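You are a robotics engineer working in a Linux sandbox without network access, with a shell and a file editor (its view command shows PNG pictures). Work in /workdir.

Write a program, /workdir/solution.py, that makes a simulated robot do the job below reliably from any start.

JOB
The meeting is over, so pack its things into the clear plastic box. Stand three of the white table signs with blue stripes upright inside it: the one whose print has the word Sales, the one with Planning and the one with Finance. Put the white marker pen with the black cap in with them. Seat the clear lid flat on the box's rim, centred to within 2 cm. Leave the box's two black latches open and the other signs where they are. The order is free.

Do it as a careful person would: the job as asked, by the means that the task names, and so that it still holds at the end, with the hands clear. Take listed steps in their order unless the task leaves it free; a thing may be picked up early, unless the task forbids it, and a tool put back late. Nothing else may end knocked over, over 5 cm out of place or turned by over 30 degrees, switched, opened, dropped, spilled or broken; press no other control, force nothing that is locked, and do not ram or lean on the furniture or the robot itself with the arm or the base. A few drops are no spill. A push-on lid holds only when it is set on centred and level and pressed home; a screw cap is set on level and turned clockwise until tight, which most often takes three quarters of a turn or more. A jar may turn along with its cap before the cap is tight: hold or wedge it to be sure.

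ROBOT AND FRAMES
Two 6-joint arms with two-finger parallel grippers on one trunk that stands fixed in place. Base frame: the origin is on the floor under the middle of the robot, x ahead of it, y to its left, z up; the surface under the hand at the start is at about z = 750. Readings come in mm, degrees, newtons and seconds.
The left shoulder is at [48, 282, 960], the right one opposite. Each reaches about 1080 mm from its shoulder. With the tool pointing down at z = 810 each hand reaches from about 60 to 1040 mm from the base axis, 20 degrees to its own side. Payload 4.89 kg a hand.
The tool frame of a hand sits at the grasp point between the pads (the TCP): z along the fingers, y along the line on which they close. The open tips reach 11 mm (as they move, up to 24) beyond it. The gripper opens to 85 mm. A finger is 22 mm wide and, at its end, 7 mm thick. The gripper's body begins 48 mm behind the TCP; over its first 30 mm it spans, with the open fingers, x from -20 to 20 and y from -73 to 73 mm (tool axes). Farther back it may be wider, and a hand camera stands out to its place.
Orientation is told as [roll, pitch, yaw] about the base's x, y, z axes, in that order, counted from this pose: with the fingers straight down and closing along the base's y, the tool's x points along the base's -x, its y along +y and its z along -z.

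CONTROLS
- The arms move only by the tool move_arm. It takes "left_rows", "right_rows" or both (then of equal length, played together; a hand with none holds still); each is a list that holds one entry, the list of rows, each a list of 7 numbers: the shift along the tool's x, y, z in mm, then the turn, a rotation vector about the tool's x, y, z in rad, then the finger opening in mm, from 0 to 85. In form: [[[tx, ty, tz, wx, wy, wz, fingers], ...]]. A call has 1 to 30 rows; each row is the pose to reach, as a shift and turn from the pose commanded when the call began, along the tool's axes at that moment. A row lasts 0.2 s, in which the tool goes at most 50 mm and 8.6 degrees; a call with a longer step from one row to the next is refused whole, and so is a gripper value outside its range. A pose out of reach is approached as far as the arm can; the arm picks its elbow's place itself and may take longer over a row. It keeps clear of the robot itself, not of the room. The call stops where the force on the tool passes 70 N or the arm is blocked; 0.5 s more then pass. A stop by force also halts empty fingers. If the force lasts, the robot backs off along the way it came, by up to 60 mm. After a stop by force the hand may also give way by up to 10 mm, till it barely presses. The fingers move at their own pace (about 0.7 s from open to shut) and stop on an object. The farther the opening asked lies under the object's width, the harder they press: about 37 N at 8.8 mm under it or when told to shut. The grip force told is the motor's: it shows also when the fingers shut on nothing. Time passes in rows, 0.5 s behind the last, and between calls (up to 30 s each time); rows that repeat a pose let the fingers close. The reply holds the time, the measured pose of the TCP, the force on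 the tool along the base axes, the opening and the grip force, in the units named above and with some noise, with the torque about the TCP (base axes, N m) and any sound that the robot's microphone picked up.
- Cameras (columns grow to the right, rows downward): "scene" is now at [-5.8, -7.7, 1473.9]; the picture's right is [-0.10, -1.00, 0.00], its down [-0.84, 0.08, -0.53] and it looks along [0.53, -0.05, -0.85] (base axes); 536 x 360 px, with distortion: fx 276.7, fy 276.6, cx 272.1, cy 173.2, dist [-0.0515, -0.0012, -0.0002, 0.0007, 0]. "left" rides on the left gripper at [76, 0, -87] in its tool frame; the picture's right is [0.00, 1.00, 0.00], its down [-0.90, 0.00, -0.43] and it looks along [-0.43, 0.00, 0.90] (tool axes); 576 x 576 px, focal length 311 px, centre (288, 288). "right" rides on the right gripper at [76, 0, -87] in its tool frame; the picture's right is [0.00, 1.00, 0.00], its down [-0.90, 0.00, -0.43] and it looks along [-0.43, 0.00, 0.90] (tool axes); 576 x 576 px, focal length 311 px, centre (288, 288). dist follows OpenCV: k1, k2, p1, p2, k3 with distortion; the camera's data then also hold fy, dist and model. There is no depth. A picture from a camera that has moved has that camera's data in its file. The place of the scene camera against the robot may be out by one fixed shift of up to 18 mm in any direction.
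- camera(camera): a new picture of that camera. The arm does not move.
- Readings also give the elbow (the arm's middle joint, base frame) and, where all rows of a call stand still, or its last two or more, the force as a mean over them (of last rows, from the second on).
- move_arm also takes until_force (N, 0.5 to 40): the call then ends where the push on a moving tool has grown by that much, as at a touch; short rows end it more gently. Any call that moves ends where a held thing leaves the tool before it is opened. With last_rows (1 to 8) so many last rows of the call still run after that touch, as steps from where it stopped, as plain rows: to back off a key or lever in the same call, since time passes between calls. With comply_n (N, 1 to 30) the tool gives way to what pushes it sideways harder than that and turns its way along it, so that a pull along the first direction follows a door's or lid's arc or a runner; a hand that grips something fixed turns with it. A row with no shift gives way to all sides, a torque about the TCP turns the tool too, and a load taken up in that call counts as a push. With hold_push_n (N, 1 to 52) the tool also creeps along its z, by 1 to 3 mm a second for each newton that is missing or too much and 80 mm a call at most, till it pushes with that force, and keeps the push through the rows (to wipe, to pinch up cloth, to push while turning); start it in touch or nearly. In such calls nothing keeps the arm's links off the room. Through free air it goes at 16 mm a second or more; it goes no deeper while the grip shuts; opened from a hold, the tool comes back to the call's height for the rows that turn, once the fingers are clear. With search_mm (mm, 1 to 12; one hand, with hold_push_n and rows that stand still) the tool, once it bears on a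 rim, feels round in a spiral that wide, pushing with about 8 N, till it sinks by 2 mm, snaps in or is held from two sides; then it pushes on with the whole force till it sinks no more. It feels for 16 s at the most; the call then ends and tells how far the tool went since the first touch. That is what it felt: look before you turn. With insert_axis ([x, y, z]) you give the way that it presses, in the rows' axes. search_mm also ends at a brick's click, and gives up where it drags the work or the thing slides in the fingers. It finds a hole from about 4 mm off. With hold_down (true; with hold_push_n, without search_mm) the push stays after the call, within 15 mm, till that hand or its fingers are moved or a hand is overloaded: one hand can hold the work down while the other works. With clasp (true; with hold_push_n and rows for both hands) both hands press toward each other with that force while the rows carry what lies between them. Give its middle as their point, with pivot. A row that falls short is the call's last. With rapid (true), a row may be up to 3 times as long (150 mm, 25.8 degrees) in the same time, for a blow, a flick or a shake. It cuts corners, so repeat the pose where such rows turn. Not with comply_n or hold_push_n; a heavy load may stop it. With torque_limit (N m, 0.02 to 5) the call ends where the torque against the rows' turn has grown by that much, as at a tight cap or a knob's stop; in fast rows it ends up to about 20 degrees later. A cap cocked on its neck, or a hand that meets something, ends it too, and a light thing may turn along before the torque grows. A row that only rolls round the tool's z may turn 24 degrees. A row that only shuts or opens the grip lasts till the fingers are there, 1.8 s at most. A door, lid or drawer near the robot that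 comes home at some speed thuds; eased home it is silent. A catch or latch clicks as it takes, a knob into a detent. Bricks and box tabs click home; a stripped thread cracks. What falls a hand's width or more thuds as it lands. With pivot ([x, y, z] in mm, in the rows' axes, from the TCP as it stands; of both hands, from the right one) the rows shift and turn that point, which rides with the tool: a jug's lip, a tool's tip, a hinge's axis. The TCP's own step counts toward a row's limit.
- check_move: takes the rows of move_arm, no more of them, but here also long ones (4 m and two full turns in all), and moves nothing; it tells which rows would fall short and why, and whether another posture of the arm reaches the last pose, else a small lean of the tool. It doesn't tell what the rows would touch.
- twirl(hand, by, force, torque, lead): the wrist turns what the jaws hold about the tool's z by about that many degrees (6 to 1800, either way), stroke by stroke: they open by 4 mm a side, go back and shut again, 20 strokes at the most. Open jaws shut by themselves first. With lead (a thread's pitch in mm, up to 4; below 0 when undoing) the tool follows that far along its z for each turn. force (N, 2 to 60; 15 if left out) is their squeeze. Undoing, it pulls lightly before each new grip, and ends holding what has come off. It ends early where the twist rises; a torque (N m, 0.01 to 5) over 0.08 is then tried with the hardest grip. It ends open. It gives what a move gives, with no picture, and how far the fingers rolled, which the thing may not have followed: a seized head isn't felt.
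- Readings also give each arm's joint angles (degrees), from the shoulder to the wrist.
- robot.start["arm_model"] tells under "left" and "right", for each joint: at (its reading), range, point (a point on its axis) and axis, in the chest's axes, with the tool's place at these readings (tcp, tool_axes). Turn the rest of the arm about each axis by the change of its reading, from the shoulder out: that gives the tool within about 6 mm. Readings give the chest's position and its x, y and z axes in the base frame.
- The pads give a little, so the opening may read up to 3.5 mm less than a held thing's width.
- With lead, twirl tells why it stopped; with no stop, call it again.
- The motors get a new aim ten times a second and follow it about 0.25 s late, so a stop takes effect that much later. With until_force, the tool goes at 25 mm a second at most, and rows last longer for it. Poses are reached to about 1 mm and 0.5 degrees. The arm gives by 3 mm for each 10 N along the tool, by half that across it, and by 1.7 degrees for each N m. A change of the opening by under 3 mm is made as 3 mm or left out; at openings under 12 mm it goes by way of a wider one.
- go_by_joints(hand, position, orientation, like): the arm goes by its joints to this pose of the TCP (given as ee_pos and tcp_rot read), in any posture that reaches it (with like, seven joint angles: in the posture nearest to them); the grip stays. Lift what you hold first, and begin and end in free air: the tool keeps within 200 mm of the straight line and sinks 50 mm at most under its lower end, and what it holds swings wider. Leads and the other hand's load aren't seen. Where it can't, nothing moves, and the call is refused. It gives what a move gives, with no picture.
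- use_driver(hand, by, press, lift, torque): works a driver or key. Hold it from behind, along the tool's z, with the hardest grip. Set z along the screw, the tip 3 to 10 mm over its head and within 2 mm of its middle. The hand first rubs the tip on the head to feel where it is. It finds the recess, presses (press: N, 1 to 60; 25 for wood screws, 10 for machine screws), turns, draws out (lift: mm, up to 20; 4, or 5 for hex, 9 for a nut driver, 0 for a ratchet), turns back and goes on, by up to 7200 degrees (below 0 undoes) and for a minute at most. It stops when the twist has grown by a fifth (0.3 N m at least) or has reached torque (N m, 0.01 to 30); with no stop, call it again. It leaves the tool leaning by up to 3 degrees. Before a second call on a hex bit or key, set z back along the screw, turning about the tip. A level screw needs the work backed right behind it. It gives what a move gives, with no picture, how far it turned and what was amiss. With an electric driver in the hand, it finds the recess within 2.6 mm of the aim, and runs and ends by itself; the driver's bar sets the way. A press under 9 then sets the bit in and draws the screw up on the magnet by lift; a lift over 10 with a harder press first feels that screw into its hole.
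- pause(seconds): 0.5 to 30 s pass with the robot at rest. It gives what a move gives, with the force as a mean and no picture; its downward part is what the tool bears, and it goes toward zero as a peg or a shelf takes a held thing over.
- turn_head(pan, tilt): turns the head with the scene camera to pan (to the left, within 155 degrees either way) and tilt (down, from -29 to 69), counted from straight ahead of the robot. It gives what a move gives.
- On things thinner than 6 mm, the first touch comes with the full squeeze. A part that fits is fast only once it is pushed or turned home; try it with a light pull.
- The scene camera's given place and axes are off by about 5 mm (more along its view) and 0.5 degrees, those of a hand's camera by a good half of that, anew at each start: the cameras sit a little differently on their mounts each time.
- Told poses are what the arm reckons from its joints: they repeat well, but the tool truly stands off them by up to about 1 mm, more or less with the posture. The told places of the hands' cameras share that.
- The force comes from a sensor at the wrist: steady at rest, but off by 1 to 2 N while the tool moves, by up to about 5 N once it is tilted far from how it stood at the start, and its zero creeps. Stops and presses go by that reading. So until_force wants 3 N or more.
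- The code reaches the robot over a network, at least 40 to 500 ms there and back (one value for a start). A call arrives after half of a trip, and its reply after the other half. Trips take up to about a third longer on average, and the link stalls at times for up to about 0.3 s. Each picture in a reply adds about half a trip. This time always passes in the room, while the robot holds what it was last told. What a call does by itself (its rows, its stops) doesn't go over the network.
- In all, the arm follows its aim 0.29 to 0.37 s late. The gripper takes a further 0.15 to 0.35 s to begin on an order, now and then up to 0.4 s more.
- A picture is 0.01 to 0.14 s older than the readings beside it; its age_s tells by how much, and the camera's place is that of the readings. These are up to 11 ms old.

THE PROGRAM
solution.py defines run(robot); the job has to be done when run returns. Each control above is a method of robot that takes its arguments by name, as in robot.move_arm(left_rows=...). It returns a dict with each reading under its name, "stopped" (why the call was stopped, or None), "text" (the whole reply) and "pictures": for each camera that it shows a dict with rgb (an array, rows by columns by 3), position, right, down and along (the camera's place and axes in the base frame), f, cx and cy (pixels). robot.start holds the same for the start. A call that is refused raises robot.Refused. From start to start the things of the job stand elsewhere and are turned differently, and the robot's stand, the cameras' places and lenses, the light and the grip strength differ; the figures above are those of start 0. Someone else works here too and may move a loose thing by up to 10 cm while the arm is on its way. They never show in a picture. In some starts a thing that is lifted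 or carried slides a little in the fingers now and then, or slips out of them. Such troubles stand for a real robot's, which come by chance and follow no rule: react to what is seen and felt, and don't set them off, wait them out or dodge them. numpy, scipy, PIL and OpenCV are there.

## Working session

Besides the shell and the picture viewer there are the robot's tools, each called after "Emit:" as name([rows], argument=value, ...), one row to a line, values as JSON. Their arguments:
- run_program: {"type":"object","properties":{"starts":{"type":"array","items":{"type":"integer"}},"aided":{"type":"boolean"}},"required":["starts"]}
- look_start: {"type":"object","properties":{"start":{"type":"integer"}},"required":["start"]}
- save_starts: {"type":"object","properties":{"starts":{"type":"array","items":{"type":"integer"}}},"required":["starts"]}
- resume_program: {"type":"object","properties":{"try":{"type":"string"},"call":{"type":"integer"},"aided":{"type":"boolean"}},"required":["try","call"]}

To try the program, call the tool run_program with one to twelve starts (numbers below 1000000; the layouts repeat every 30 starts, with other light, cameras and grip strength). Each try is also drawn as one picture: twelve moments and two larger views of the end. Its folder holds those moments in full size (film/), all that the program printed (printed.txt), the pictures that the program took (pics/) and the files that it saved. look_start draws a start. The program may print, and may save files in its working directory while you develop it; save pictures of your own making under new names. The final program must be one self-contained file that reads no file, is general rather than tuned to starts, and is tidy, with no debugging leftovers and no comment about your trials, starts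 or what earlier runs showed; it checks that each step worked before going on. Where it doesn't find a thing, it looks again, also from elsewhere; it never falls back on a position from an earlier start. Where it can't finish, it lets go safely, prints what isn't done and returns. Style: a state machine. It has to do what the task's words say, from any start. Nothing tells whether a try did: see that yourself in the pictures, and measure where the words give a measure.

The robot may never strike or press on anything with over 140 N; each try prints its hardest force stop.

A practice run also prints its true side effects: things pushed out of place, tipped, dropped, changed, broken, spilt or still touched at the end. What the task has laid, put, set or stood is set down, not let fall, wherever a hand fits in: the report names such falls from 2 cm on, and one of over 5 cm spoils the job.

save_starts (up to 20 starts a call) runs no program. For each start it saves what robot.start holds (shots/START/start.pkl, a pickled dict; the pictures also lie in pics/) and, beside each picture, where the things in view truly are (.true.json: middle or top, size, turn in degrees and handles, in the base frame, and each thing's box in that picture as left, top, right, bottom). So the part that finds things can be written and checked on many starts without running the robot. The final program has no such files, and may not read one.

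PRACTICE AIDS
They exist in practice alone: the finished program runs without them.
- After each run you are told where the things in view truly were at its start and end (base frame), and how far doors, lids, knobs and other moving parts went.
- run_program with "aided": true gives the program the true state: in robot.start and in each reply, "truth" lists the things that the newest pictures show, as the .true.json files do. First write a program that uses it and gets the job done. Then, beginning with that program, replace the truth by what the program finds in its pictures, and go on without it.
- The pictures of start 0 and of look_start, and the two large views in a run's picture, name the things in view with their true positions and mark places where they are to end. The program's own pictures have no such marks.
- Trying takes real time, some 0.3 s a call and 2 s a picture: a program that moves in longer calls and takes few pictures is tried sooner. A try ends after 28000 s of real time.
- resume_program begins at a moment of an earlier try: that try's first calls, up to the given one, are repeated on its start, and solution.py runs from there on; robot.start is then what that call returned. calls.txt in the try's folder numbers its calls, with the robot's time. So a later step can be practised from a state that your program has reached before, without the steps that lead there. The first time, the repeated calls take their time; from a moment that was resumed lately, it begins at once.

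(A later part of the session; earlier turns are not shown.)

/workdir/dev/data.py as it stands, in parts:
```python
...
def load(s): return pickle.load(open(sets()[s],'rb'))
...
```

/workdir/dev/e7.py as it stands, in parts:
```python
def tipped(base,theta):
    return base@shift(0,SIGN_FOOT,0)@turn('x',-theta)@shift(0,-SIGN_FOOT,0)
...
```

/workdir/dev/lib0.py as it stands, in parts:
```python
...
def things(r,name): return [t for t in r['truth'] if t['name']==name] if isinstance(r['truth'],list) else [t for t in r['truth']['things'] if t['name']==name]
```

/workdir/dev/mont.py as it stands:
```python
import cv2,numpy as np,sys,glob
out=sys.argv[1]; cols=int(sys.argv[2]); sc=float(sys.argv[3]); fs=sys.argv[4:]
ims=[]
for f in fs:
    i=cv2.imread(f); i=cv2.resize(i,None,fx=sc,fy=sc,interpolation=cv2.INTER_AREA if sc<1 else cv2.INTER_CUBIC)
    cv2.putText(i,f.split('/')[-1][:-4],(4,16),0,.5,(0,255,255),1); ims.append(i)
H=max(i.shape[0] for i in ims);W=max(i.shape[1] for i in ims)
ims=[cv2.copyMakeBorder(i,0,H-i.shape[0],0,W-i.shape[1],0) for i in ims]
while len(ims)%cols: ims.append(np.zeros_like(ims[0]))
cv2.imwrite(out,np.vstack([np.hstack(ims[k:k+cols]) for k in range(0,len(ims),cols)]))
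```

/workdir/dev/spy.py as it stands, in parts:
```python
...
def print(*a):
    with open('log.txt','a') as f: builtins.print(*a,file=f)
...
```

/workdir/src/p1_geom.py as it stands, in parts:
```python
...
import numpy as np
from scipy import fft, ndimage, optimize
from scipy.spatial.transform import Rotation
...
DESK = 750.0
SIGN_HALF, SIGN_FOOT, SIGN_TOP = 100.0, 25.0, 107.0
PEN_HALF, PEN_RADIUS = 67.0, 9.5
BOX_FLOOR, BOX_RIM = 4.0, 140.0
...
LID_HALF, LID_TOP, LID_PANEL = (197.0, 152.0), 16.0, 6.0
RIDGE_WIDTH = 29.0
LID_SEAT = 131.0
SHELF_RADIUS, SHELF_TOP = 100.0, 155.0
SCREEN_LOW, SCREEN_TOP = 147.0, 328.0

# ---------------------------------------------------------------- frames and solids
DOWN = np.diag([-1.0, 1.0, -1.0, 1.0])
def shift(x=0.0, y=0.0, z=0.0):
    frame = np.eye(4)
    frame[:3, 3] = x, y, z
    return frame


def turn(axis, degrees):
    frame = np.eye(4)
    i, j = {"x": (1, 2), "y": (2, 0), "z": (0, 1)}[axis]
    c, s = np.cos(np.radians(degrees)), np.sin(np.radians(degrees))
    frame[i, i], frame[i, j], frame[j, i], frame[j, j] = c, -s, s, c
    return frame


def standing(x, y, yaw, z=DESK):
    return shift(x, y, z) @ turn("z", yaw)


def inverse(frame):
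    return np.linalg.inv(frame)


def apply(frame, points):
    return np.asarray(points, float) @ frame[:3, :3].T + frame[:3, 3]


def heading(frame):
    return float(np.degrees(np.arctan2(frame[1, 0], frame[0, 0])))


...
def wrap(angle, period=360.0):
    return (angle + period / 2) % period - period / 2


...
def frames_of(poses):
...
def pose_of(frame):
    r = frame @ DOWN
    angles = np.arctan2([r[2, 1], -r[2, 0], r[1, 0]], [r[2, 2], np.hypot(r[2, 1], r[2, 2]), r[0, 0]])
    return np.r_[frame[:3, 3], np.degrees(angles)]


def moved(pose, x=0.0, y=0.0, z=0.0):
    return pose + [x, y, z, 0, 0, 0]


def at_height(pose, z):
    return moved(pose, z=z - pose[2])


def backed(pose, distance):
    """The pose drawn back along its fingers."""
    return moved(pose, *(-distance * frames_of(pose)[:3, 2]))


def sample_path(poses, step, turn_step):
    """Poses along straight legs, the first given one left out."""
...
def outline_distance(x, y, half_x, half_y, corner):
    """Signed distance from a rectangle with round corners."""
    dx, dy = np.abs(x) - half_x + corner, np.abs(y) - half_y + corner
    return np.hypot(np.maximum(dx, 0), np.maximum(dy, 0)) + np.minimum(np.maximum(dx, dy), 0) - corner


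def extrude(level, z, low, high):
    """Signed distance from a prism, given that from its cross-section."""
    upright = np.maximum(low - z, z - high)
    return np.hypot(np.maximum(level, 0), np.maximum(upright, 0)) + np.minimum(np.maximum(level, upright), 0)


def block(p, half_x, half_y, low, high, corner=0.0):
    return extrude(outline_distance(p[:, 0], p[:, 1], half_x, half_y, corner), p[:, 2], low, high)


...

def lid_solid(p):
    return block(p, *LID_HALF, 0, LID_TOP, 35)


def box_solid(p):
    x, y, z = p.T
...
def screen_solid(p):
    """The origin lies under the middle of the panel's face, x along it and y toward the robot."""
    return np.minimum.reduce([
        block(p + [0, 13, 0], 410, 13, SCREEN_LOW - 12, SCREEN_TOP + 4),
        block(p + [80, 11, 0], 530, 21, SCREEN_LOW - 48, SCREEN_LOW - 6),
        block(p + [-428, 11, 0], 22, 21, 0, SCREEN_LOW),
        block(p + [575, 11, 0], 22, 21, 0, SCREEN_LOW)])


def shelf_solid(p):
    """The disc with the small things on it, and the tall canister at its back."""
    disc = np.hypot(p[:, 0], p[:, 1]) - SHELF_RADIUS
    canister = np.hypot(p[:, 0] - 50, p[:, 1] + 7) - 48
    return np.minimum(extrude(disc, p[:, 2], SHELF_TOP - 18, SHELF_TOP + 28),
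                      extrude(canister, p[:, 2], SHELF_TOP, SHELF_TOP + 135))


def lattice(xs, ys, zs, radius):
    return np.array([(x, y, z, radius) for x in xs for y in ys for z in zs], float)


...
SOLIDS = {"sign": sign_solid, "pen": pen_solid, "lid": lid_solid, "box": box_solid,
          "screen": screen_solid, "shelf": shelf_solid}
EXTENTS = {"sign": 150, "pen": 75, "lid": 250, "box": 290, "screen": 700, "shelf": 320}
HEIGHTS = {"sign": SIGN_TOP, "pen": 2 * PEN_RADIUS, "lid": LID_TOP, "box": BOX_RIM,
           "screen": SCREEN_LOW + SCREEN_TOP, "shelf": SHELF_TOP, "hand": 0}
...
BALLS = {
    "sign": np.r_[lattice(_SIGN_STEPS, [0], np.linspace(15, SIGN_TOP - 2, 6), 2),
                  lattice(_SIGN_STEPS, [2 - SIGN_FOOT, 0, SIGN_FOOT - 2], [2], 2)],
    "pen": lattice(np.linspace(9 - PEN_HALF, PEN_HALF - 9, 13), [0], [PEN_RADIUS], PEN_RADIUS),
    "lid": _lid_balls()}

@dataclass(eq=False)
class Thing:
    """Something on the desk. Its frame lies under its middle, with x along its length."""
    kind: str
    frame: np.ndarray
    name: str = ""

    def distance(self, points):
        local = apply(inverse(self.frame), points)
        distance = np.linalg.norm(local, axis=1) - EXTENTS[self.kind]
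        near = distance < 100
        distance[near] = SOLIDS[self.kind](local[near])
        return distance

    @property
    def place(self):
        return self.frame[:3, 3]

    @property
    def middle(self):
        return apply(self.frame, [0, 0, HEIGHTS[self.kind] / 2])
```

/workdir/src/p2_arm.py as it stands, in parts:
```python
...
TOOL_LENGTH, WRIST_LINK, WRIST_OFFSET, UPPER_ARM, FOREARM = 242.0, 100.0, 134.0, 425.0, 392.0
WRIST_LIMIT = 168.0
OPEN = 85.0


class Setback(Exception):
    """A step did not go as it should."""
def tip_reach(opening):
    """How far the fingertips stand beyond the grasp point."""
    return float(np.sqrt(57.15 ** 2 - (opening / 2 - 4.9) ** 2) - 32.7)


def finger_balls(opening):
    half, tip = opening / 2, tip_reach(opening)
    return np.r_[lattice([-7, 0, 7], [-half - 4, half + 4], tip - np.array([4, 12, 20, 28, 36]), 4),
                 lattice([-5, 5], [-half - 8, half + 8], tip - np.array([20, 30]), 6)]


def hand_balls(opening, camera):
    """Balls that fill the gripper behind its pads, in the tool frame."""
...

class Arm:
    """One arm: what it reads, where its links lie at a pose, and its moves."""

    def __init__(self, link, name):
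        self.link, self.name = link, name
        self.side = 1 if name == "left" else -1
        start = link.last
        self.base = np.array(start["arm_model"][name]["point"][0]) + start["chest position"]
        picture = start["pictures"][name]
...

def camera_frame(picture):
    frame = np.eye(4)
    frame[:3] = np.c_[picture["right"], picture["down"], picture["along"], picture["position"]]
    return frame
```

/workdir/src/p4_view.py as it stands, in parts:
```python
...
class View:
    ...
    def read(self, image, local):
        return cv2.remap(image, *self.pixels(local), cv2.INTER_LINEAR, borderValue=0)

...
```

View /workdir/viz/a.png

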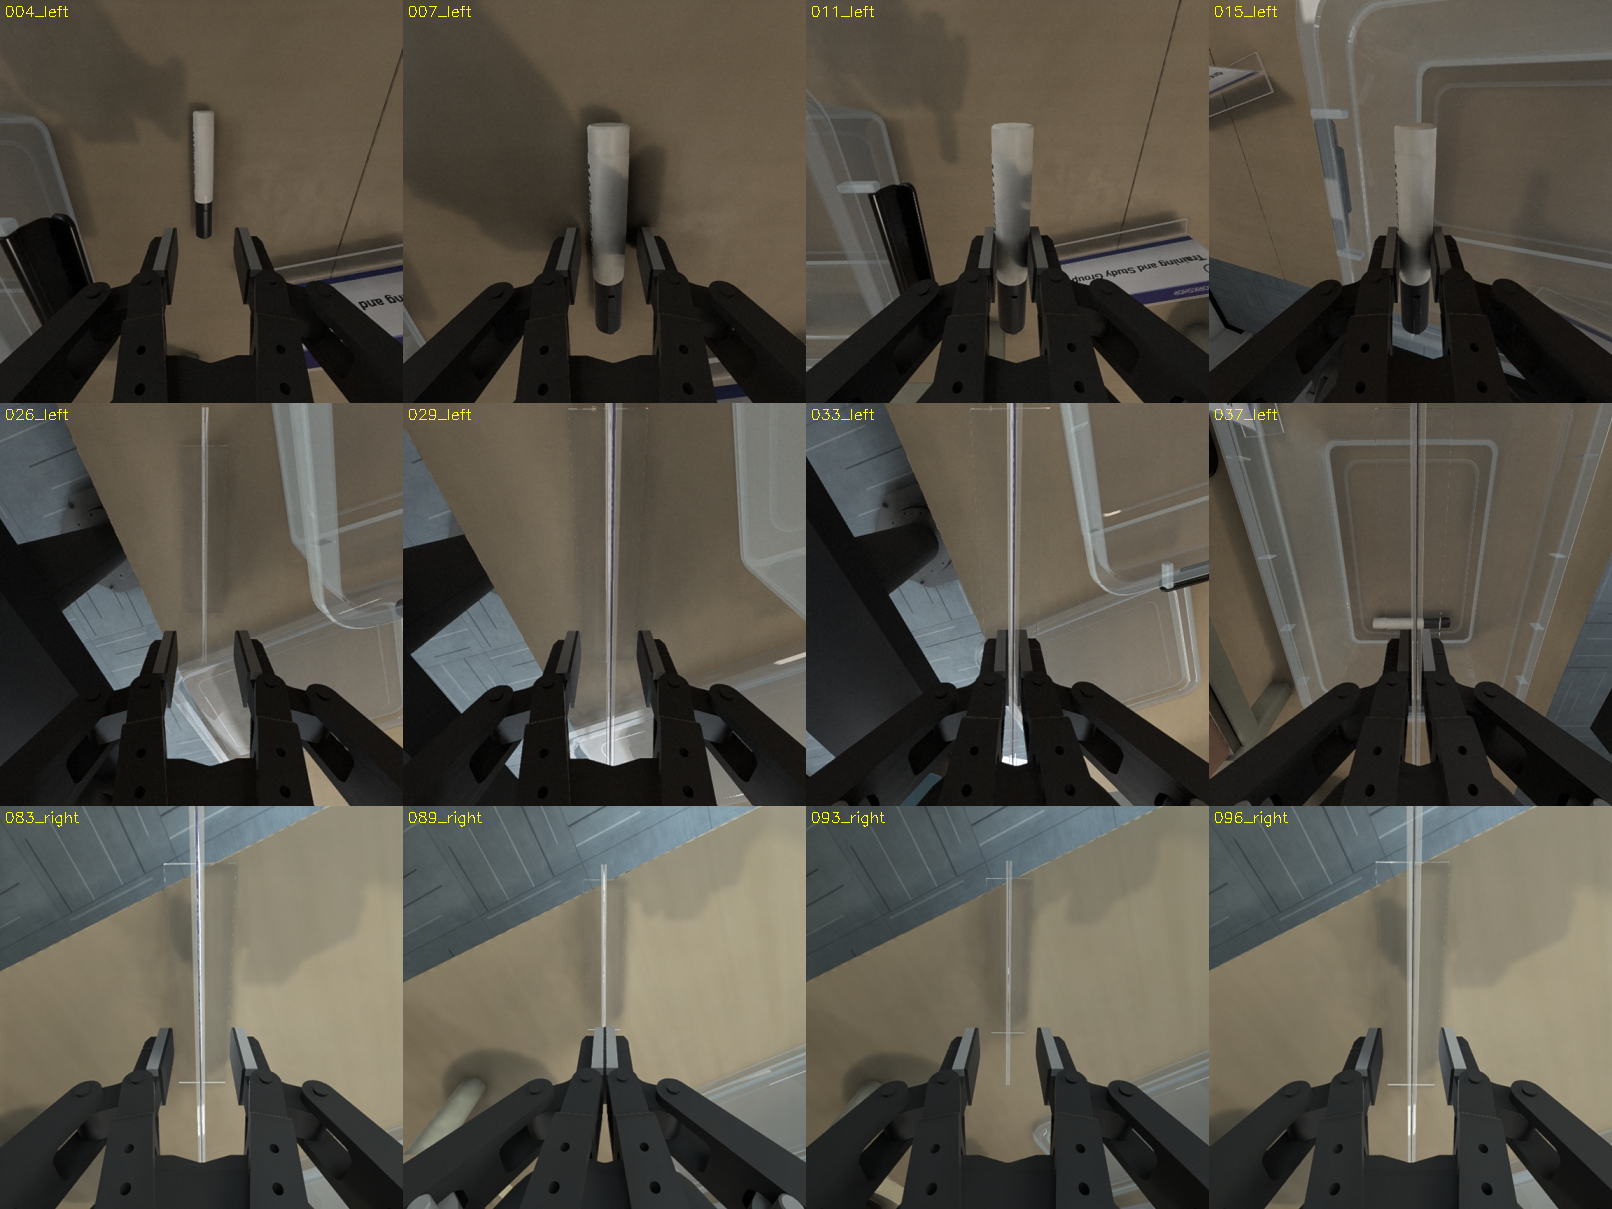

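```bash
cd /workdir; python - <<'E'
import pickle,numpy as np
st=pickle.load(open('shots/0/start.pkl','rb'))
m=st['arm_model']['left']
for k in m: print(k,np.round(m[k],2).tolist())
print(st['chest position'],st['left_elbow'])
E
grep -n "meet" -r runs/*/log.txt | cut -c1-400 | head; cat runs/011_start7/log.txt | cut -c1-170 | tail -32
```

```text
at [4.8, -4.93, 0.0, 93.28, 88.35, 89.94, 4.76]
range [[-170.0, 170.0], [-95.0, 112.0], [0.0, 0.0], [2.0, 164.0], [-66.0, 273.0], [-170.0, 170.0], [-175.0, 175.0]]
point [[60.0, 420.0, 0.0], [48.5, 282.5, 0.0], [48.5, 282.5, 0.0], [23.0, 416.1, 423.4], [413.5, 383.3, 434.7], [402.9, 256.7, 434.7], [502.5, 248.3, 334.7]]
axis [[0.0, 0.0, -1.0], [0.08, 1.0, 0.0], [0.0, 0.0, 0.0], [0.08, 1.0, 0.0], [-0.08, -1.0, 0.0], [1.0, -0.08, -0.0], [0.0, 0.0, 1.0]]
runs/016_start11/log.txt:19:      EXTRA {'right hand out of reach, approached as far as the arm can': 'row 19 (row 19: the arm would meet the other arm; short by 35.0 mm and 1.0 degrees)'}
lid plan 0.1s ('right', array([ 461., -159.,  781.,    0.,   -0.,    8.]), 2)
   #81 t201 left [397, 559, 1149] [0, 0, 0] w30.0 F[-0.5, 0.4, 0.0]   
   #82 t205 right [460, -159, 891] [0, 0, 8] w49.9 F[0.5, -0.4, -0.6]   
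   #84 t213 right [460, -159, 780] [0, 0, 8] w49.9 F[0.0, 0.2, 0.1]   
   #86 t215 right [460, -159, 781] [0, 0, 8] w28.8 F[0.3, 0.6, -0.2] lid=((480, -296, 758), 8, 0)  
   #87 t219 right [461, -158, 1033] [0, 0, 8] w27.1 F[-0.2, 0.4, -2.1] lid=((479, -292, 979), 8, 12)  
      EXTRA {'heard': 'thud'}
   #89 t222 right [467, -72, 1030] [0, 0, 34] w0.0 F[0.1, 0.0, -0.3] box=((619, 122, 754), -89, 0) pen=((628, 229, 764), 91, 90) lid=((563, -284, 772), 10, 4) stopped in 
SETBACK the right arm stopped on its way: stopped in row 7 (right hand): the held thing left the tool; the commanded pose is now the measured one
   #90 t224 pause  lid=((564, -284, 758), 11, 0)  
   #93 t227 right [467, -72, 1090] [0, 0, 34] w0.0 F[0.2, -0.2, -1.1]   
lid plan 0.1s ('right', array([ 590., -419.,  781.,    0.,   -0., -169.]), 4)
   #94 t228 left [397, 559, 1149] [0, 0, 0] w30.0 F[-0.2, 0.3, 0.4]   
   #95 t235 right [590, -419, 891] [0, 0, -169] w50.4 F[0.3, 0.6, -0.1]   
   #97 t242 right [591, -419, 781] [0, 0, -169] w50.4 F[-0.1, 0.0, 0.1]   
   #99 t245 right [591, -419, 781] [0, 0, -169] w28.8 F[0.6, 0.0, -0.1] lid=((564, -283, 758), 11, 0)  
   #100 t249 right [564, -442, 1034] [0, 0, -169] w27.1 F[-0.2, 0.1, -2.3] lid=((536, -309, 979), 11, 12)  
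   #102 t254 right [541, -285, 1030] [0, 0, -96] w0.0 F[0.0, -0.7, -0.8] lid=((400, -262, 763), 77, 3) stopped in row 17 (right hand): the held thing left the tool; the c
SETBACK the right arm stopped on its way: stopped in row 17 (right hand): the held thing left the tool; the commanded pose is now the measured one
   #103 t256 pause  lid=((400, -262, 758), 77, 0)  
   #106 t259 right [540, -285, 1090] [0, 0, -96] w0.0 F[-0.4, -0.4, -0.7]   
lid plan 0.3s ('right', array([ 266., -231.,  781.,    0.,   -0.,   77.]), 2)
   #107 t260 left [397, 559, 1149] [0, 0, 0] w30.0 F[0.0, 0.8, 0.2]   
   #108 t266 right [266, -232, 891] [0, 0, 77] w49.9 F[0.2, 0.0, -0.2]   
   #110 t274 right [266, -232, 781] [0, 0, 77] w49.9 F[-0.2, -0.4, 0.1]   
   #112 t277 right [266, -232, 781] [0, 0, 77] w28.8 F[-0.4, -0.9, -0.4] lid=((401, -262, 758), 77, 0)  
   #113 t279 right [265, -232, 935] [0, 0, 77] w0.0 F[0.4, 0.2, -0.5] lid=((402, -262, 758), 77, 0) stopped in row 10 (right hand): the held thing left the tool; the comm
SETBACK the right arm stopped on its way: stopped in row 10 (right hand): the held thing left the tool; the commanded pose is now the measured one
   #114 t281 pause    
   #117 t284 right [265, -232, 995] [0, 0, 77] w0.0 F[0.0, 0.3, -1.0]   
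   #118 t285 left [397, 559, 1149] [0, 0, 0] w30.0 F[-0.2, 0.6, -0.2]   
   #119 t289 right [400, -560, 1150] [0, 0, 0] w0.0 F[0.2, 0.1, -0.3]   Traceback (most recent call last):
  File "<stdin>", line 4, in <module>
    return _wrapfunc(a, 'round', decimals=decimals, out=out)
    return _wrapit(obj, method, *args, **kwds)
    result = getattr(arr, method)(*args, **kwds)
numpy._core._exceptions._UFuncOutputCastingError: Cannot cast ufunc 'multiply' output from dtype('float64') to dtype('bool') with casting rule 'same_kind'
```

```bash
cd /workdir; ls runs/011_start11 runs/011_start11/film; python dev/mont.py viz/a.png 2 1 runs/011_start11/film/$(ls runs/011_start11/film | sed -n 4p) runs/011_start7/pics/143_right.png
```

```text
runs/011_start11:
calls.txt
film
film.png
log.txt
pics
printed.txt
solution.py

runs/011_start11/film:
00_0s.png
01_19s.png
02_37s.png
03_53s.png
04_68s.png
05_91s.png
06_103s.png
07_124s.png
08_149s.png
09_167s.png
10_187s.png
11_204s.png
```

View /workdir/viz/a.png

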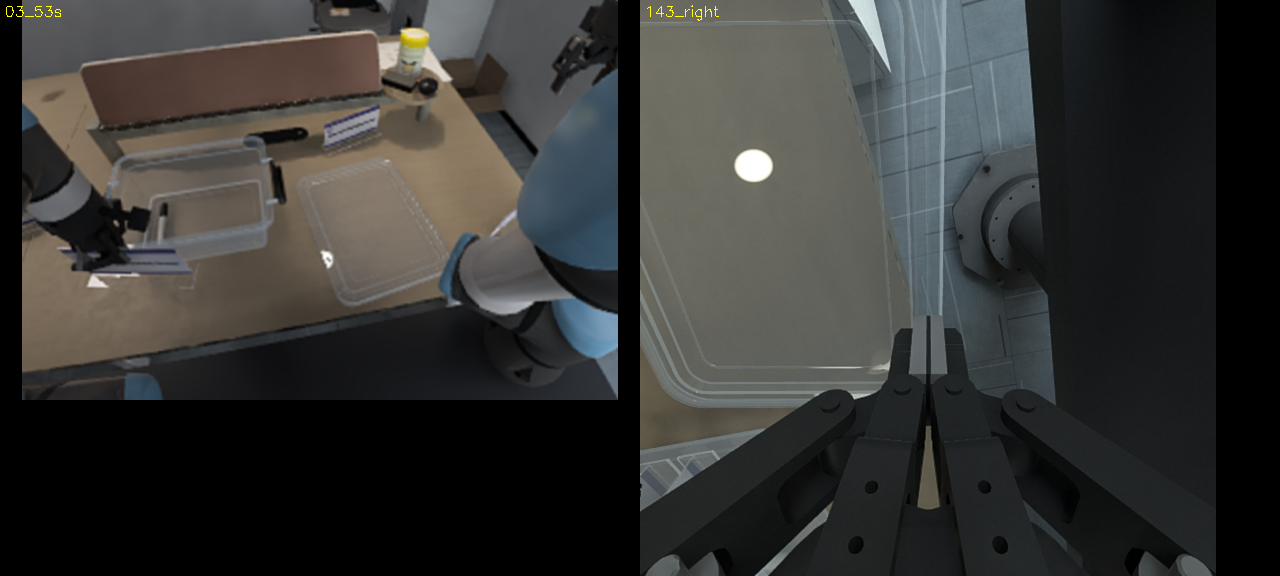

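```bash
cd /workdir; cp -r src src_old; python - <<'E'
p='/workdir/src/p1_geom.py'; s=open(p).read()
s=s.replace('''def lid_solid(p):
    return block(p, *LID_HALF, 0, LID_TOP, 35)
''','''def lid_solid(p):
    edge = outline_distance(p[:, 0], p[:, 1], *LID_HALF, 35)
    ridge = np.abs(edge + RIDGE_WIDTH / 2) - RIDGE_WIDTH / 2
    return np.minimum(extrude(edge, p[:, 2], 0, LID_PANEL), extrude(ridge, p[:, 2], 0, LID_TOP))
''')
s=s.replace('''def lattice(''','''def stand_solid(p):
    """The robot's own platform and the post of its head."""
    return np.minimum(block(p, 150, 600, -100, 50), block(p, 50, 50, 0, 800, 50))


def lattice(''')
s=s.replace('''"shelf": shelf_solid}''','''"shelf": shelf_solid, "stand": stand_solid}''')
s=s.replace('''"shelf": 320}''','''"shelf": 320, "stand": 810}''')
s=s.replace('''def inverse(frame):''','''def tipped(degrees):
    """A sign tipped over the edge of its foot that it then leans toward."""
    edge = -np.sign(degrees) * SIGN_FOOT
    return shift(y=edge) @ turn("x", degrees) @ shift(y=-edge)


def inverse(frame):''')
a=s.index('@dataclass(eq=False)')
s=s[:a]+'''@dataclass(eq=False)
class Thing:
    """Something on the desk. Its frame lies under its middle, with x along its length."""
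    kind: str
    frame: np.ndarray
    name: str = ""
    sure: bool = False      # a close look has confirmed the frame
    lost: bool = False      # it has to be searched for
    placed: bool = False    # it was set down by a hand, not dropped
    tries: int = 0
    eyes: list = field(default_factory=list)    # places from which it was looked for in vain
    views: list = field(default_factory=list)   # pictures of it since it last moved
    misses: list = field(default_factory=list)  # grasp poses that did not work

    @property
    def place(self):
        return self.frame[:3, 3]

    @property
    def middle(self):
        return apply(self.frame, [0, 0, HEIGHTS[self.kind] / 2])

    def points(self):
        return apply(self.frame, BALLS[self.kind][:, :3])

    def distance(self, points):
        local = apply(inverse(self.frame), points)
        distance = np.linalg.norm(local, axis=1) - EXTENTS[self.kind]
        near = distance < 100
        distance[near] = SOLIDS[self.kind](local[near])
        return distance
'''
s=s.replace('''SHELF_RADIUS, SHELF_TOP = 100.0, 155.0
SCREEN_LOW, SCREEN_TOP = 147.0, 328.0
''','''SIGN_LYING = 103.0

# The desk's fittings, in the frame of its pink screen: x along the screen, y toward the robot.
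SCREEN_LOW, SCREEN_TOP = 147.0, 328.0
SHELF_PLACE, SHELF_RADIUS, SHELF_TOP = (-507.0, -16.0), 100.0, 155.0
DESK_LOW, DESK_HIGH = (-760.0, 0.0), (700.0, 585.0)
''')
s=s.replace('''    """The origin lies under the middle of the panel's face, x along it and y toward the robot."""
''','')
s=s.replace("canister = np.hypot(p[:, 0] - 50, p[:, 1] + 7) - 48","canister = np.hypot(p[:, 0] + 7, p[:, 1] + 50) - 48")
open(p,'w').write(s)

p='/workdir/src/p2_arm.py'; s=open(p).read()
s=s.replace('''WRIST_LIMIT = 168.0
OPEN = 85.0
''','''UPPER_OFFSET, LINK_RADIUS, WRIST_LIMIT = 138.0, 56.0, 168.0
OPEN = 85.0
''')
a=s.index('class Arm:')
s=s[:a]+'''def camera_frame(picture):
    frame = np.eye(4)
    frame[:3] = np.c_[picture["right"], picture["down"], picture["along"], picture["position"]]
    return frame


class Link:
    """The robot, with its newest readings."""

    def __init__(self, robot):
        self.robot = robot
        self.last = dict(robot.start)

    def call(self, control, **arguments):
        try:
            reply = getattr(self.robot, control)(**arguments)
        except self.robot.Refused as refusal:
            raise Setback(f"{control} was refused: {refusal}") from refusal
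        self.last.update(reply)
        return reply


class Arm:
    """One arm: what it reads, where its links lie at a pose, and its moves."""

    def __init__(self, link, name):
        self.link, self.name = link, name
        self.side = 1 if name == "left" else -1
        start = link.last
        self.base = np.array(start["arm_model"][name]["point"][0]) + start["chest position"]
        self.park = np.array([400.0, self.side * 560, 1150, 0, 0, 0])
        self.opening = OPEN
        self.aim = self.park
        self.aim = self.pose
        self.mount = inverse(self.frame) @ camera_frame(start["pictures"][name])
        self.lens_steps, self.lens_error = np.zeros(6), np.eye(4)
        self.load, self.load_width = None, 0.0

    @property
    def pose(self):
        pose = np.r_[self.link.last[self.name + "_ee_pos"], self.link.last[self.name + "_tcp_rot"]]
        pose[5] = self.aim[5] + wrap(pose[5] - self.aim[5])
        return pose

    @property
    def frame(self):
        return frames_of(self.pose)

    @property
    def width(self):
        return float(self.link.last[self.name + "_gripper_width"])

    @property
    def holding(self):
        return self.load is not None and self.width > 0.4 * self.load_width

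    def links(self, frames):
        """For these tool frames: points along the lower and the upper arm, whether in reach, and the last joint."""
        axis = frames[:, :3, 2]
        wrist = frames[:, :3, 3] - TOOL_LENGTH * axis
        out = wrist - self.base
        radius = np.maximum(np.hypot(out[:, 0], out[:, 1]), WRIST_OFFSET + 1)
        swing = np.arctan2(out[:, 1], out[:, 0]) + self.side * np.arcsin(WRIST_OFFSET / radius)
        ahead = np.c_[np.cos(swing), np.sin(swing), np.zeros(len(swing))]
        across = np.c_[-ahead[:, 1], ahead[:, 0], ahead[:, 2]]
        link = np.cross(axis, across)
        bend = np.linalg.norm(link, axis=1)
        link /= np.maximum(bend, 1e-6)[:, None]
        knee = wrist - WRIST_LINK * link
        far, high = ((knee - self.base) * ahead).sum(1), knee[:, 2] - self.base[2]
        span = np.hypot(far, high)
        slope = np.arctan2(high, far) + np.arccos(np.clip(
            (UPPER_ARM ** 2 + span ** 2 - FOREARM ** 2) / (2 * UPPER_ARM * span), -1, 1))
        elbow = self.base + UPPER_ARM * (np.cos(slope)[:, None] * ahead + np.sin(slope)[:, None] * [0, 0, 1])
        end = knee + self.side * WRIST_OFFSET * across
        tool_x = frames[:, :3, 0]
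        twist = np.degrees(np.arctan2((np.cross(link, tool_x) * axis).sum(1), -(link * tool_x).sum(1)))
        reached = ((span < UPPER_ARM + FOREARM - 12) & (span > 150) & (far > 60) & (bend > 0.55)
                   & (np.abs(twist) < WRIST_LIMIT))
        lower = [wrist, wrist - 25 * axis, (wrist + knee) / 2, knee, knee - 25 * link, (knee + end) / 2, end]
        lower += [end + (elbow - end) * part for part in np.linspace(0.14, 1, 7)]
        shoulder = self.base - self.side * UPPER_OFFSET * across
        upper = [(shoulder + self.base) / 2] + [shoulder + (elbow - self.base) * part for part in np.linspace(0, 1, 8)]
        return np.stack(lower, 1), np.stack(upper, 1), reached, twist

    def parked_body(self):
        """Points that fill the parked hand and arm, each to about the radius of a link."""
        frame = frames_of(self.park)
        lower, upper, _, _ = self.links(frame[None])
        return np.r_[apply(frame, [(0, 0, z) for z in (-25, -70, -130, -190)] + [(55, 0, -95)]), lower[0], upper[0]]

    def unwound(self, pose):
        """The same pose, its yaw counted so that the way there keeps the last joint in its range."""
        here = self.aim
        twist = self.links(frames_of([here, pose]))[3]
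        bearings = [np.degrees(np.arctan2(p[1] - self.base[1], p[0] - self.base[0])) for p in (here, pose)]
        yaw = here[5] + wrap(bearings[1] - bearings[0]) + twist[1] - twist[0]
        return np.r_[pose[:5], yaw + wrap(pose[5] - yaw)]

    def rows(self, poses):
        steps = inverse(frames_of(self.aim)) @ frames_of(poses)
        rows = np.c_[steps[:, :3, 3], Rotation.from_matrix(steps[:, :3, :3]).as_rotvec(),
                     np.full(len(poses), self.opening)]
        return {self.name + "_rows": [rows.tolist()]}

    def reaches(self, waypoints):
        """Whether the robot itself says that it can go this way."""
        poses = sample_path([self.aim, *waypoints], 150, 40)
        return len(poses) <= 30 and "every row is in reach" in self.link.call("check_move", **self.rows(poses))["text"]

    def play(self, poses, **options):
        """Go through the poses, one a row. Returns why the arm stopped early, if it did."""
        for first in range(0, len(poses), 30):
            part = poses[first:first + 30]
            stopped = self.link.call("move_arm", **self.rows(part), **options)["stopped"]
            nearest = np.linalg.norm(np.c_[part[:, :3] - self.pose[:3], wrap(part[:, 3:] - self.pose[3:])], axis=1)
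            self.aim = part[np.argmin(nearest) if stopped else -1].copy()
            error = self.pose - self.aim
            short = not stopped and (np.linalg.norm(error[:3]) > 10 or np.linalg.norm(error[3:]) > 5)
            if stopped or short:
                self.aim = self.pose
            if self.load is not None and not self.holding:
                raise Setback(f"the {self.load.name} slipped out of the fingers")
            if short:
                raise Setback(f"the {self.name} arm did not reach its pose")
            if stopped:
                return stopped
        return None

    def follow(self, waypoints, step=42.0, turn_step=7.5):
        """Travel along the waypoints, easing in and out."""
        poses = sample_path([self.aim, *waypoints], step / 4, turn_step / 4)
        picks, index = [], -1
        while index < len(poses) - 1:
            left = len(poses) - 1 - index
            index += max(1, min(4, len(picks) + 1, (left + 1) // 2))
            picks.append(index)
        stopped = self.play(poses[picks])
        if stopped:
            raise Setback(f"the {self.name} arm stopped on its way: {stopped}")

    def feel(self, goal, force=4.0, step=4.0):
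        """Creep toward the goal; True if something was touched before it."""
        return bool(self.play(sample_path([self.aim, goal], step, 1.0), until_force=force))

    def grip(self, opening):
        self.opening = opening
        self.play(np.array([self.aim, self.aim]))

    def picture(self):
        return self.link.call("camera", camera=self.name)["pictures"][self.name]
'''
open(p,'w').write(s)
E
cat > src/p3_plan.py <<'E'


# ---------------------------------------------------------------- planning

MARGIN = 7.0
CARRY_HEIGHT = {"sign": DESK + BOX_RIM + 45, "pen": DESK + BOX_RIM + 45, "lid": DESK + BOX_RIM + 80}
HELD_WIDTH = {"sign": 4.0, "pen": 2 * PEN_RADIUS, "lid": RIDGE_WIDTH}
LOOK_HEIGHT = DESK + 175
SIGHT = np.array([0.0, -0.26, 0.9656])
OPACITY = {"sign": 25, "pen": 0, "lid": 4, "box": 6, "screen": 40, "shelf": 40, "stand": 40}
LID_ROLL = 12.0
RIGHTING_TILT = 26.0


@dataclass
class Grip:
    """A way to take a thing. Both frames are the tool's in the thing's: as the fingers shut, and when lifted."""
    cost: float
    opening: float
    reach: np.ndarray
    hold: np.ndarray
    by_foot: bool = False


def sign_grips():
    """Pinches of the top edge and, for a sign that has fallen over, of the foot."""
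    for along, flip, pitch in itertools.product(
            (0, -30, 30, -60, 60, -80, 80), (0, 180), (0, -15, 15, -30, 30, -42, 42)):
        hand, cost = turn("z", flip) @ turn("y", pitch) @ DOWN, abs(along) / 12 + abs(pitch) / 8
        for roll in (0, -10, 10, -18, 18, -26, 26, -33, 33):
            edge, pads = shift(along, 0, SIGN_TOP - 15), hand @ shift(z=-10 if roll else 0)
            yield Grip(cost + abs(roll) / 2.2, 34.0, edge @ turn("x", roll) @ pads, edge @ pads)
        for side in (-1, 1) if abs(pitch) <= 15 else ():
            tip = 14 - 11 * np.sin(np.radians(abs(pitch)))
            foot = shift(along, side * (SIGN_FOOT - tip), 2) @ turn("x", -90 * side) @ hand @ shift(z=-tip_reach(4))
            yield Grip(cost + 12, 24.0, foot, foot, by_foot=True)


def pen_grips():
    """Grips across the pen, with the fingertips just clear of what it lies on."""
    for along, flip, pitch, roll in itertools.product(
            (0, -18, 18, -36, 36, -50, 50), (0, 180), (0, -15, 15, -30, 30, -45, 45), (0, -8, 8, -14, 14, -19, 19)):
        hand = turn("x", roll) @ turn("z", flip) @ turn("y", pitch) @ DOWN
        corners = [(x, y, 0) for x in (-11, 11) for y in (-23, 23)]
        beyond = (PEN_RADIUS - 1.0 + apply(hand, corners)[:, 2].min()) / -hand[2, 2]
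        tool = shift(along, 0, PEN_RADIUS) @ hand @ shift(z=beyond - tip_reach(2 * PEN_RADIUS))
        yield Grip(abs(along) / 9 + abs(pitch) / 7 + abs(roll) / 2.5, 34.0, tool, tool)


def lid_grips():
    """Pinches of the ridge round the lid. The outer finger reaches lower, so that the lid does not droop."""
    for side, flip, along in itertools.product((0, 90, 180, 270), (0, 180), (0, -30, 30, -60, 60)):
        edge = LID_HALF[0 if side % 180 else 1] - RIDGE_WIDTH / 2
        tool = shift(along, edge, 11) @ turn("x", -LID_ROLL) @ DOWN
        inner_tip = apply(tool, [0, -RIDGE_WIDTH / 2 - 1, tip_reach(RIDGE_WIDTH)])[2]
        tool = turn("z", side) @ tool @ shift(z=(inner_tip - LID_PANEL) / -tool[2, 2]) @ turn("z", flip)
        yield Grip(abs(along) / 3 + (25 if side % 180 else 0), 42.0, tool, tool)


GRIPS = {"sign": list(sign_grips()), "pen": list(pen_grips()), "lid": list(lid_grips())}


@dataclass
class Plan:
    """How one arm takes a thing and where it sets it down."""
    arm: Arm
    thing: Thing
    grip: Grip
    grasp: np.ndarray
    hover: np.ndarray = None
    exit: list = None
    goal: np.ndarray = None
    setting: np.ndarray = None


def riding(frames, points):
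    return points @ frames[:, :3, :3].transpose(0, 2, 1) + frames[:, None, :3, 3]


def least_gap(points, radii, things):
    """For each row of balls, their least distance from the things."""
    distance = np.full(points.shape[0] * points.shape[1], 500.0)
    for thing in things:
        distance = np.minimum(distance, thing.distance(points.reshape(-1, 3)))
    return (distance.reshape(points.shape[:2]) - radii).min(1)


def tightness(room):
    return 0.7 * np.maximum(0.0, 16 - room)


class Planner:
    """Chooses grips, places and ways that keep an arm and its load clear while the other arm is parked."""

    def __init__(self, arms, things):
        self.arms, self.things = arms, things
        self.partner_body = {arm: spatial.KDTree(other.parked_body()) for arm, other in zip(arms, arms[::-1])}

    def obstacles(self, target=None):
        return [thing for thing in self.things if thing is not target and not thing.lost]

    def clearance(self, arm, poses, opening, target=None, hold=None):
        """Free room at each pose, far below zero out of reach.

        The fingers may touch the target; with a hold, the target rides along with the hand.
        """
        frames = frames_of(np.atleast_2d(poses))
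        lower, upper, reached, _ = arm.links(frames)
        room = np.full(len(frames), -1000.0)
        if not reached.any():
            return room
        frames, lower, upper = frames[reached], lower[reached], upper[reached]
        others = self.obstacles(target)
        hand, fingers = hand_balls(opening, arm.mount[:3, 3]), finger_balls(opening)
        palms, tips = riding(frames, hand[:, :3]), riding(frames, fingers[:, :3])
        above_tips = fingers[:, 2] < fingers[:, 2].max() - 1
        gaps = [least_gap(palms, hand[:, 3], self.obstacles() if hold is None else others),
                least_gap(tips[:, above_tips], fingers[above_tips, 3], others),
                least_gap(lower, LINK_RADIUS, others),
                (palms[..., 2] - hand[:, 3]).min(1) - DESK,
                (tips[..., 2] - fingers[:, 3]).min(1) - DESK + 20,
                lower[..., 2].min(1) - LINK_RADIUS - DESK]
        body = [palms[:, hand[:, 3] > 15], lower]
        if hold is not None:
            load = BALLS[target.kind]
            points = riding(frames @ inverse(hold), load[:, :3])
            gaps.append(least_gap(points, load[:, 3], others))
            gaps.append(np.linalg.norm(points[:, ::3, None] - upper[:, None], axis=3).min((1, 2)) - LINK_RADIUS - 30)
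            body.append(points[:, ::3])
        gaps.append(self.partner_body[arm].query(np.concatenate(body, 1))[0].min(1) - 2 * LINK_RADIUS - 25)
        room[reached] = np.minimum.reduce(gaps)
        return room

    def path_room(self, arm, waypoints, opening, target=None, hold=None):
        poses = np.r_[[waypoints[0]], sample_path(waypoints, 12, 4)]
        return self.clearance(arm, poses, opening, target, hold).min()

    def routes(self, arm, start, goal, opening, target=None, hold=None):
        """The free ways from the start to the goal as lists of waypoints, the shortest first."""
        ends = self.clearance(arm, [start, goal], opening, target, hold)
        if ends[1] < -2:
            return
        wanted = min(20.0, ends[1] - 2, max(ends[0], -20) - 2)
        ways = [[goal]]
        for height in max(start[2], goal[2]) + np.array([0, 50, 110, 190]):
            up, over = at_height(start, height), at_height(goal, height)
            ways.append([up, over, goal])
            for back in (70, 170):
                ways.append([moved(up, x=-back), moved(over, x=-back), moved(goal, x=-back), goal])
                ways.append([moved(start, x=-back), moved(up, x=-back), over, goal])
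            for x in (480, 600):
                ways.append([up, np.r_[x, arm.side * 220, height, (start[3:] + goal[3:]) / 2], over, goal])
        for way in ways:
            if self.path_room(arm, [start, *way], opening, target, hold) >= wanted:
                yield way

    def looks(self, thing, distance, slant):
        """Arms and free poses whose camera sees the thing's face at about this slant, the best first."""
        points = thing.middle + np.outer([-0.4, 0, 0.4], thing.frame[:3, 0]) * EXTENTS[thing.kind]
        face = thing.frame[:3, 1 if thing.kind == "sign" else 2]
        sights = []
        for bearing, elevation in itertools.product(np.arange(0, 360, 22.5) + heading(thing.frame), range(42, 83, 8)):
            toward = (turn("z", bearing) @ turn("y", -elevation))[:3, 0]
            eye = thing.middle + distance * toward
            rays = (eye + (points - eye) * np.linspace(0.1, 0.9, 30)[:, None, None]).reshape(-1, 3)
            hidden = sum(OPACITY[other.kind] * np.mean((other.distance(rays) < 5).reshape(30, -1).any(0))
                         for other in self.obstacles(thing))
            stale = sum(15 * max(0, 1 - np.linalg.norm(eye - old) / (0.9 * distance)) for old in thing.eyes)
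            cost = (abs(np.degrees(np.arccos(abs(toward @ face))) - slant) / 4 + max(0, 50 - elevation) / 6
                    + 3 * abs(toward @ thing.frame[:3, 0]) + hidden + stale)
            sights.append((cost, bearing, eye, toward))
        sights.sort(key=lambda sight: sight[0])
        options = []
        for arm in self.arms:
            costs, poses = [], []
            for (cost, bearing, eye, toward), spin in itertools.product(sights[:48], range(0, 360, 45)):
                frame = turn("z", bearing + spin) @ DOWN
                line = frame[:3, :3] @ arm.mount[:3, :3] @ SIGHT
                axis = np.cross(toward, line)
                angle = np.arctan2(np.linalg.norm(axis), -toward @ line)
                frame[:3, :3] = Rotation.from_rotvec(axis / np.sinc(angle / np.pi)).as_matrix() @ frame[:3, :3]
                frame[:3, 3] = eye - frame[:3, :3] @ arm.mount[:3, 3]
                costs.append(cost + np.degrees(angle) / 12)
                poses.append(pose_of(frame))
            for cost, pose, room in zip(costs, poses, self.clearance(arm, poses, OPEN)):
                if room >= 25 and pose[2] >= LOOK_HEIGHT:
                    pose = arm.unwound(pose)
                    travel = np.linalg.norm(pose[:3] - arm.aim[:3]) / 250 + abs(pose[5] - arm.aim[5]) / 60
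                    options.append((cost + travel, arm, pose))
        return [option[1:] for option in sorted(options, key=lambda option: option[0])]

    def free_places(self, thing, screen):
        """Costs and frames of roomy places on the desk at which the thing could be put down."""
        frames = np.array([screen.frame @ standing(x, y, yaw, 0) for x in range(-660, 500, 60)
                           for y in range(150, 560, 50) for yaw in range(0, 180, 30)])
        points = riding(frames, BALLS[thing.kind][::2, :3])
        level = apply(inverse(screen.frame), points)[..., :2]
        room = np.minimum(least_gap(points + [0, 0, 5], 0, self.obstacles(thing)),
                          np.minimum(level - DESK_LOW, DESK_HIGH - level).min((1, 2)))
        costs = np.linalg.norm(frames[:, :2, 3] - thing.place[:2], axis=1) / 100 + np.maximum(0, 90 - room) / 8
        return [(costs[k], frames[k]) for k in np.argsort(costs) if room[k] >= 30][:250]

    def settings(self, arm, thing, grip, goals):
        """Cost, goal and hand's pose for each free way to set the held thing down, the best first."""
        attitudes = [np.eye(4)]
        if grip.by_foot:
            attitudes = [tipped(np.sign(grip.hold[1, 3]) * RIGHTING_TILT)]
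        elif thing.kind == "pen":
            attitudes = [shift(z=PEN_RADIUS) @ turn("x", roll) @ shift(z=-PEN_RADIUS) for roll in range(-27, 28, 9)]
        options = []
        for (cost, goal), flip, attitude in itertools.product(goals, (0, 180), attitudes):
            tool = goal @ turn("z", flip) @ attitude @ grip.hold
            slant = abs(np.degrees(np.arcsin(tool[2, 1]))) if thing.kind == "pen" else 0
            if slant < 20:
                options.append((cost + slant / 5, goal, pose_of(tool)))
        if not options:
            return []
        poses = np.array([pose for _, _, pose in options])
        rises = np.array([CARRY_HEIGHT[thing.kind] - goal[2, 3] for _, goal, _ in options])
        low = moved(poses, z=30 if thing.kind == "lid" else 0)
        room = self.clearance(arm, low, grip.opening - 4, thing, grip.hold)
        for part in (0.5, 1.0):
            free = room >= MARGIN - 2
            if free.any():
                raised = poses[free] + np.outer(part * rises[free], [0, 0, 1, 0, 0, 0])
                room[free] = np.minimum(room[free], self.clearance(arm, raised, grip.opening - 4, thing, grip.hold))
        found = [(cost + tightness(free), goal, pose) for (cost, goal, pose), free in zip(options, room)
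                 if free >= MARGIN - 2]
        return sorted(found, key=lambda option: option[0])

    def carries(self, arm, thing, hold, start, goal, setting):
        """The free ways that bring the held thing over its goal."""
        top = arm.unwound(moved(setting, z=CARRY_HEIGHT[thing.kind] - goal[2, 3]))
        return self.routes(arm, start, top, HELD_WIDTH[thing.kind], thing, hold)

    def transfer(self, thing, goals, by_foot=False):
        """The cheapest plan that takes the thing to one of the goals, or None."""
        grips = [grip for grip in GRIPS[thing.kind] if grip.by_foot == by_foot]
        frames = thing.frame @ np.array([grip.reach for grip in grips])
        poses = np.array([pose_of(frame) for frame in frames])
        costs = np.array([grip.cost for grip in grips])
        for miss in thing.misses:
            costs += 10 * np.maximum(0, 1 - np.linalg.norm(np.c_[poses[:, :3] - miss[:3],
                                                                 wrap(poses[:, 3:] - miss[3:])], axis=1) / 30)
        ranked = []
        for arm in self.arms:
            room = self.clearance(arm, poses, grips[0].opening, thing)
            total = costs + tightness(room) + np.linalg.norm(thing.place[:2] - arm.base[:2]) / 150
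            ranked += [(total[k], k, arm) for k in np.flatnonzero((room >= MARGIN) & (frames[:, 2, 2] < -0.3))]
        best, best_cost, cheapest_goal = None, np.inf, min((cost for cost, _ in goals), default=np.inf)
        for cost, k, arm in sorted(ranked, key=lambda entry: entry[0])[:40 if len(goals) > 50 else 400]:
            if cost + cheapest_goal >= best_cost:
                break
            settings = [s for s in self.settings(arm, thing, grips[k], goals) if cost + s[0] < best_cost]
            plan = Plan(arm, thing, grips[k], arm.unwound(poses[k]))
            if settings and self.add_approach(plan) and self.add_exit(plan):
                for extra, goal, setting in settings[:3]:
                    if next(self.carries(arm, thing, plan.grip.hold, plan.exit[-1], goal, setting), None):
                        plan.goal, plan.setting, best, best_cost = goal, setting, plan, cost + extra - 1.5
                        break
        return best

    def add_approach(self, plan):
        """Find a pose over the thing from which the open hand can go straight to it."""
        slanted = backed(plan.grasp, min(110 / -frames_of(plan.grasp)[2, 2], 170))
        for hover in (slanted, moved(plan.grasp, z=110)):
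            if self.path_room(plan.arm, [hover, plan.grasp], plan.grip.opening, plan.thing) >= MARGIN - 1:
                plan.hover = hover
                return True
        return False

    def add_exit(self, plan):
        """Find a way to bring the gripped thing up to carrying height, straight up if there is room."""
        thing, grasp = plan.thing, plan.grasp
        level = pose_of(thing.frame @ plan.grip.hold)
        level[5] = grasp[5] + wrap(level[5] - grasp[5])
        rise = max(CARRY_HEIGHT[thing.kind] - thing.points()[:, 2].min(), 45)
        ways = [[moved(level, z=25), moved(level, z=rise)]]
        for distance, bearing in itertools.product((35, 70, 110), np.radians((180, 140, 220, 90, 270, 0))):
            x, y = distance * np.cos(bearing), distance * np.sin(bearing)
            ways.append([moved(grasp, x / 6, y / 6, 8), moved(grasp, x / 2, y / 2, 24),
                         moved(level, x, y, 26), moved(level, x, y, rise)])
        held = HELD_WIDTH[thing.kind], thing, plan.grip.hold
        first = self.clearance(plan.arm, grasp, *held)[0]
        most = min(first, 0) - 3
        for way in ways:
            room = self.clearance(plan.arm, sample_path([grasp, *way], 10, 4), *held)
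            if room.min() >= min(first - 1, 10) and room[len(room) // 2:].min() >= 10:
                plan.exit = way
                break
            if room.min() > most and room[-1] >= MARGIN:
                plan.exit, most = way, room.min()
        return plan.exit is not None
E
sed -i 's/from scipy import fft, ndimage, optimize/from scipy import fft, ndimage, optimize, spatial/' src/p1_geom.py
grep -h "w[0-9]\.[0-9] " runs/011_*/log.txt | grep -o " w[0-9]\.[0-9]" | sort | uniq -c | sort -k2 | awk '{printf "%s:%s ",$2,$1}'
```

```text
w0.0:39 w3.8:18 w3.9:33 w4.0:131 w4.1:17 w4.3:4 w4.4:1 
```

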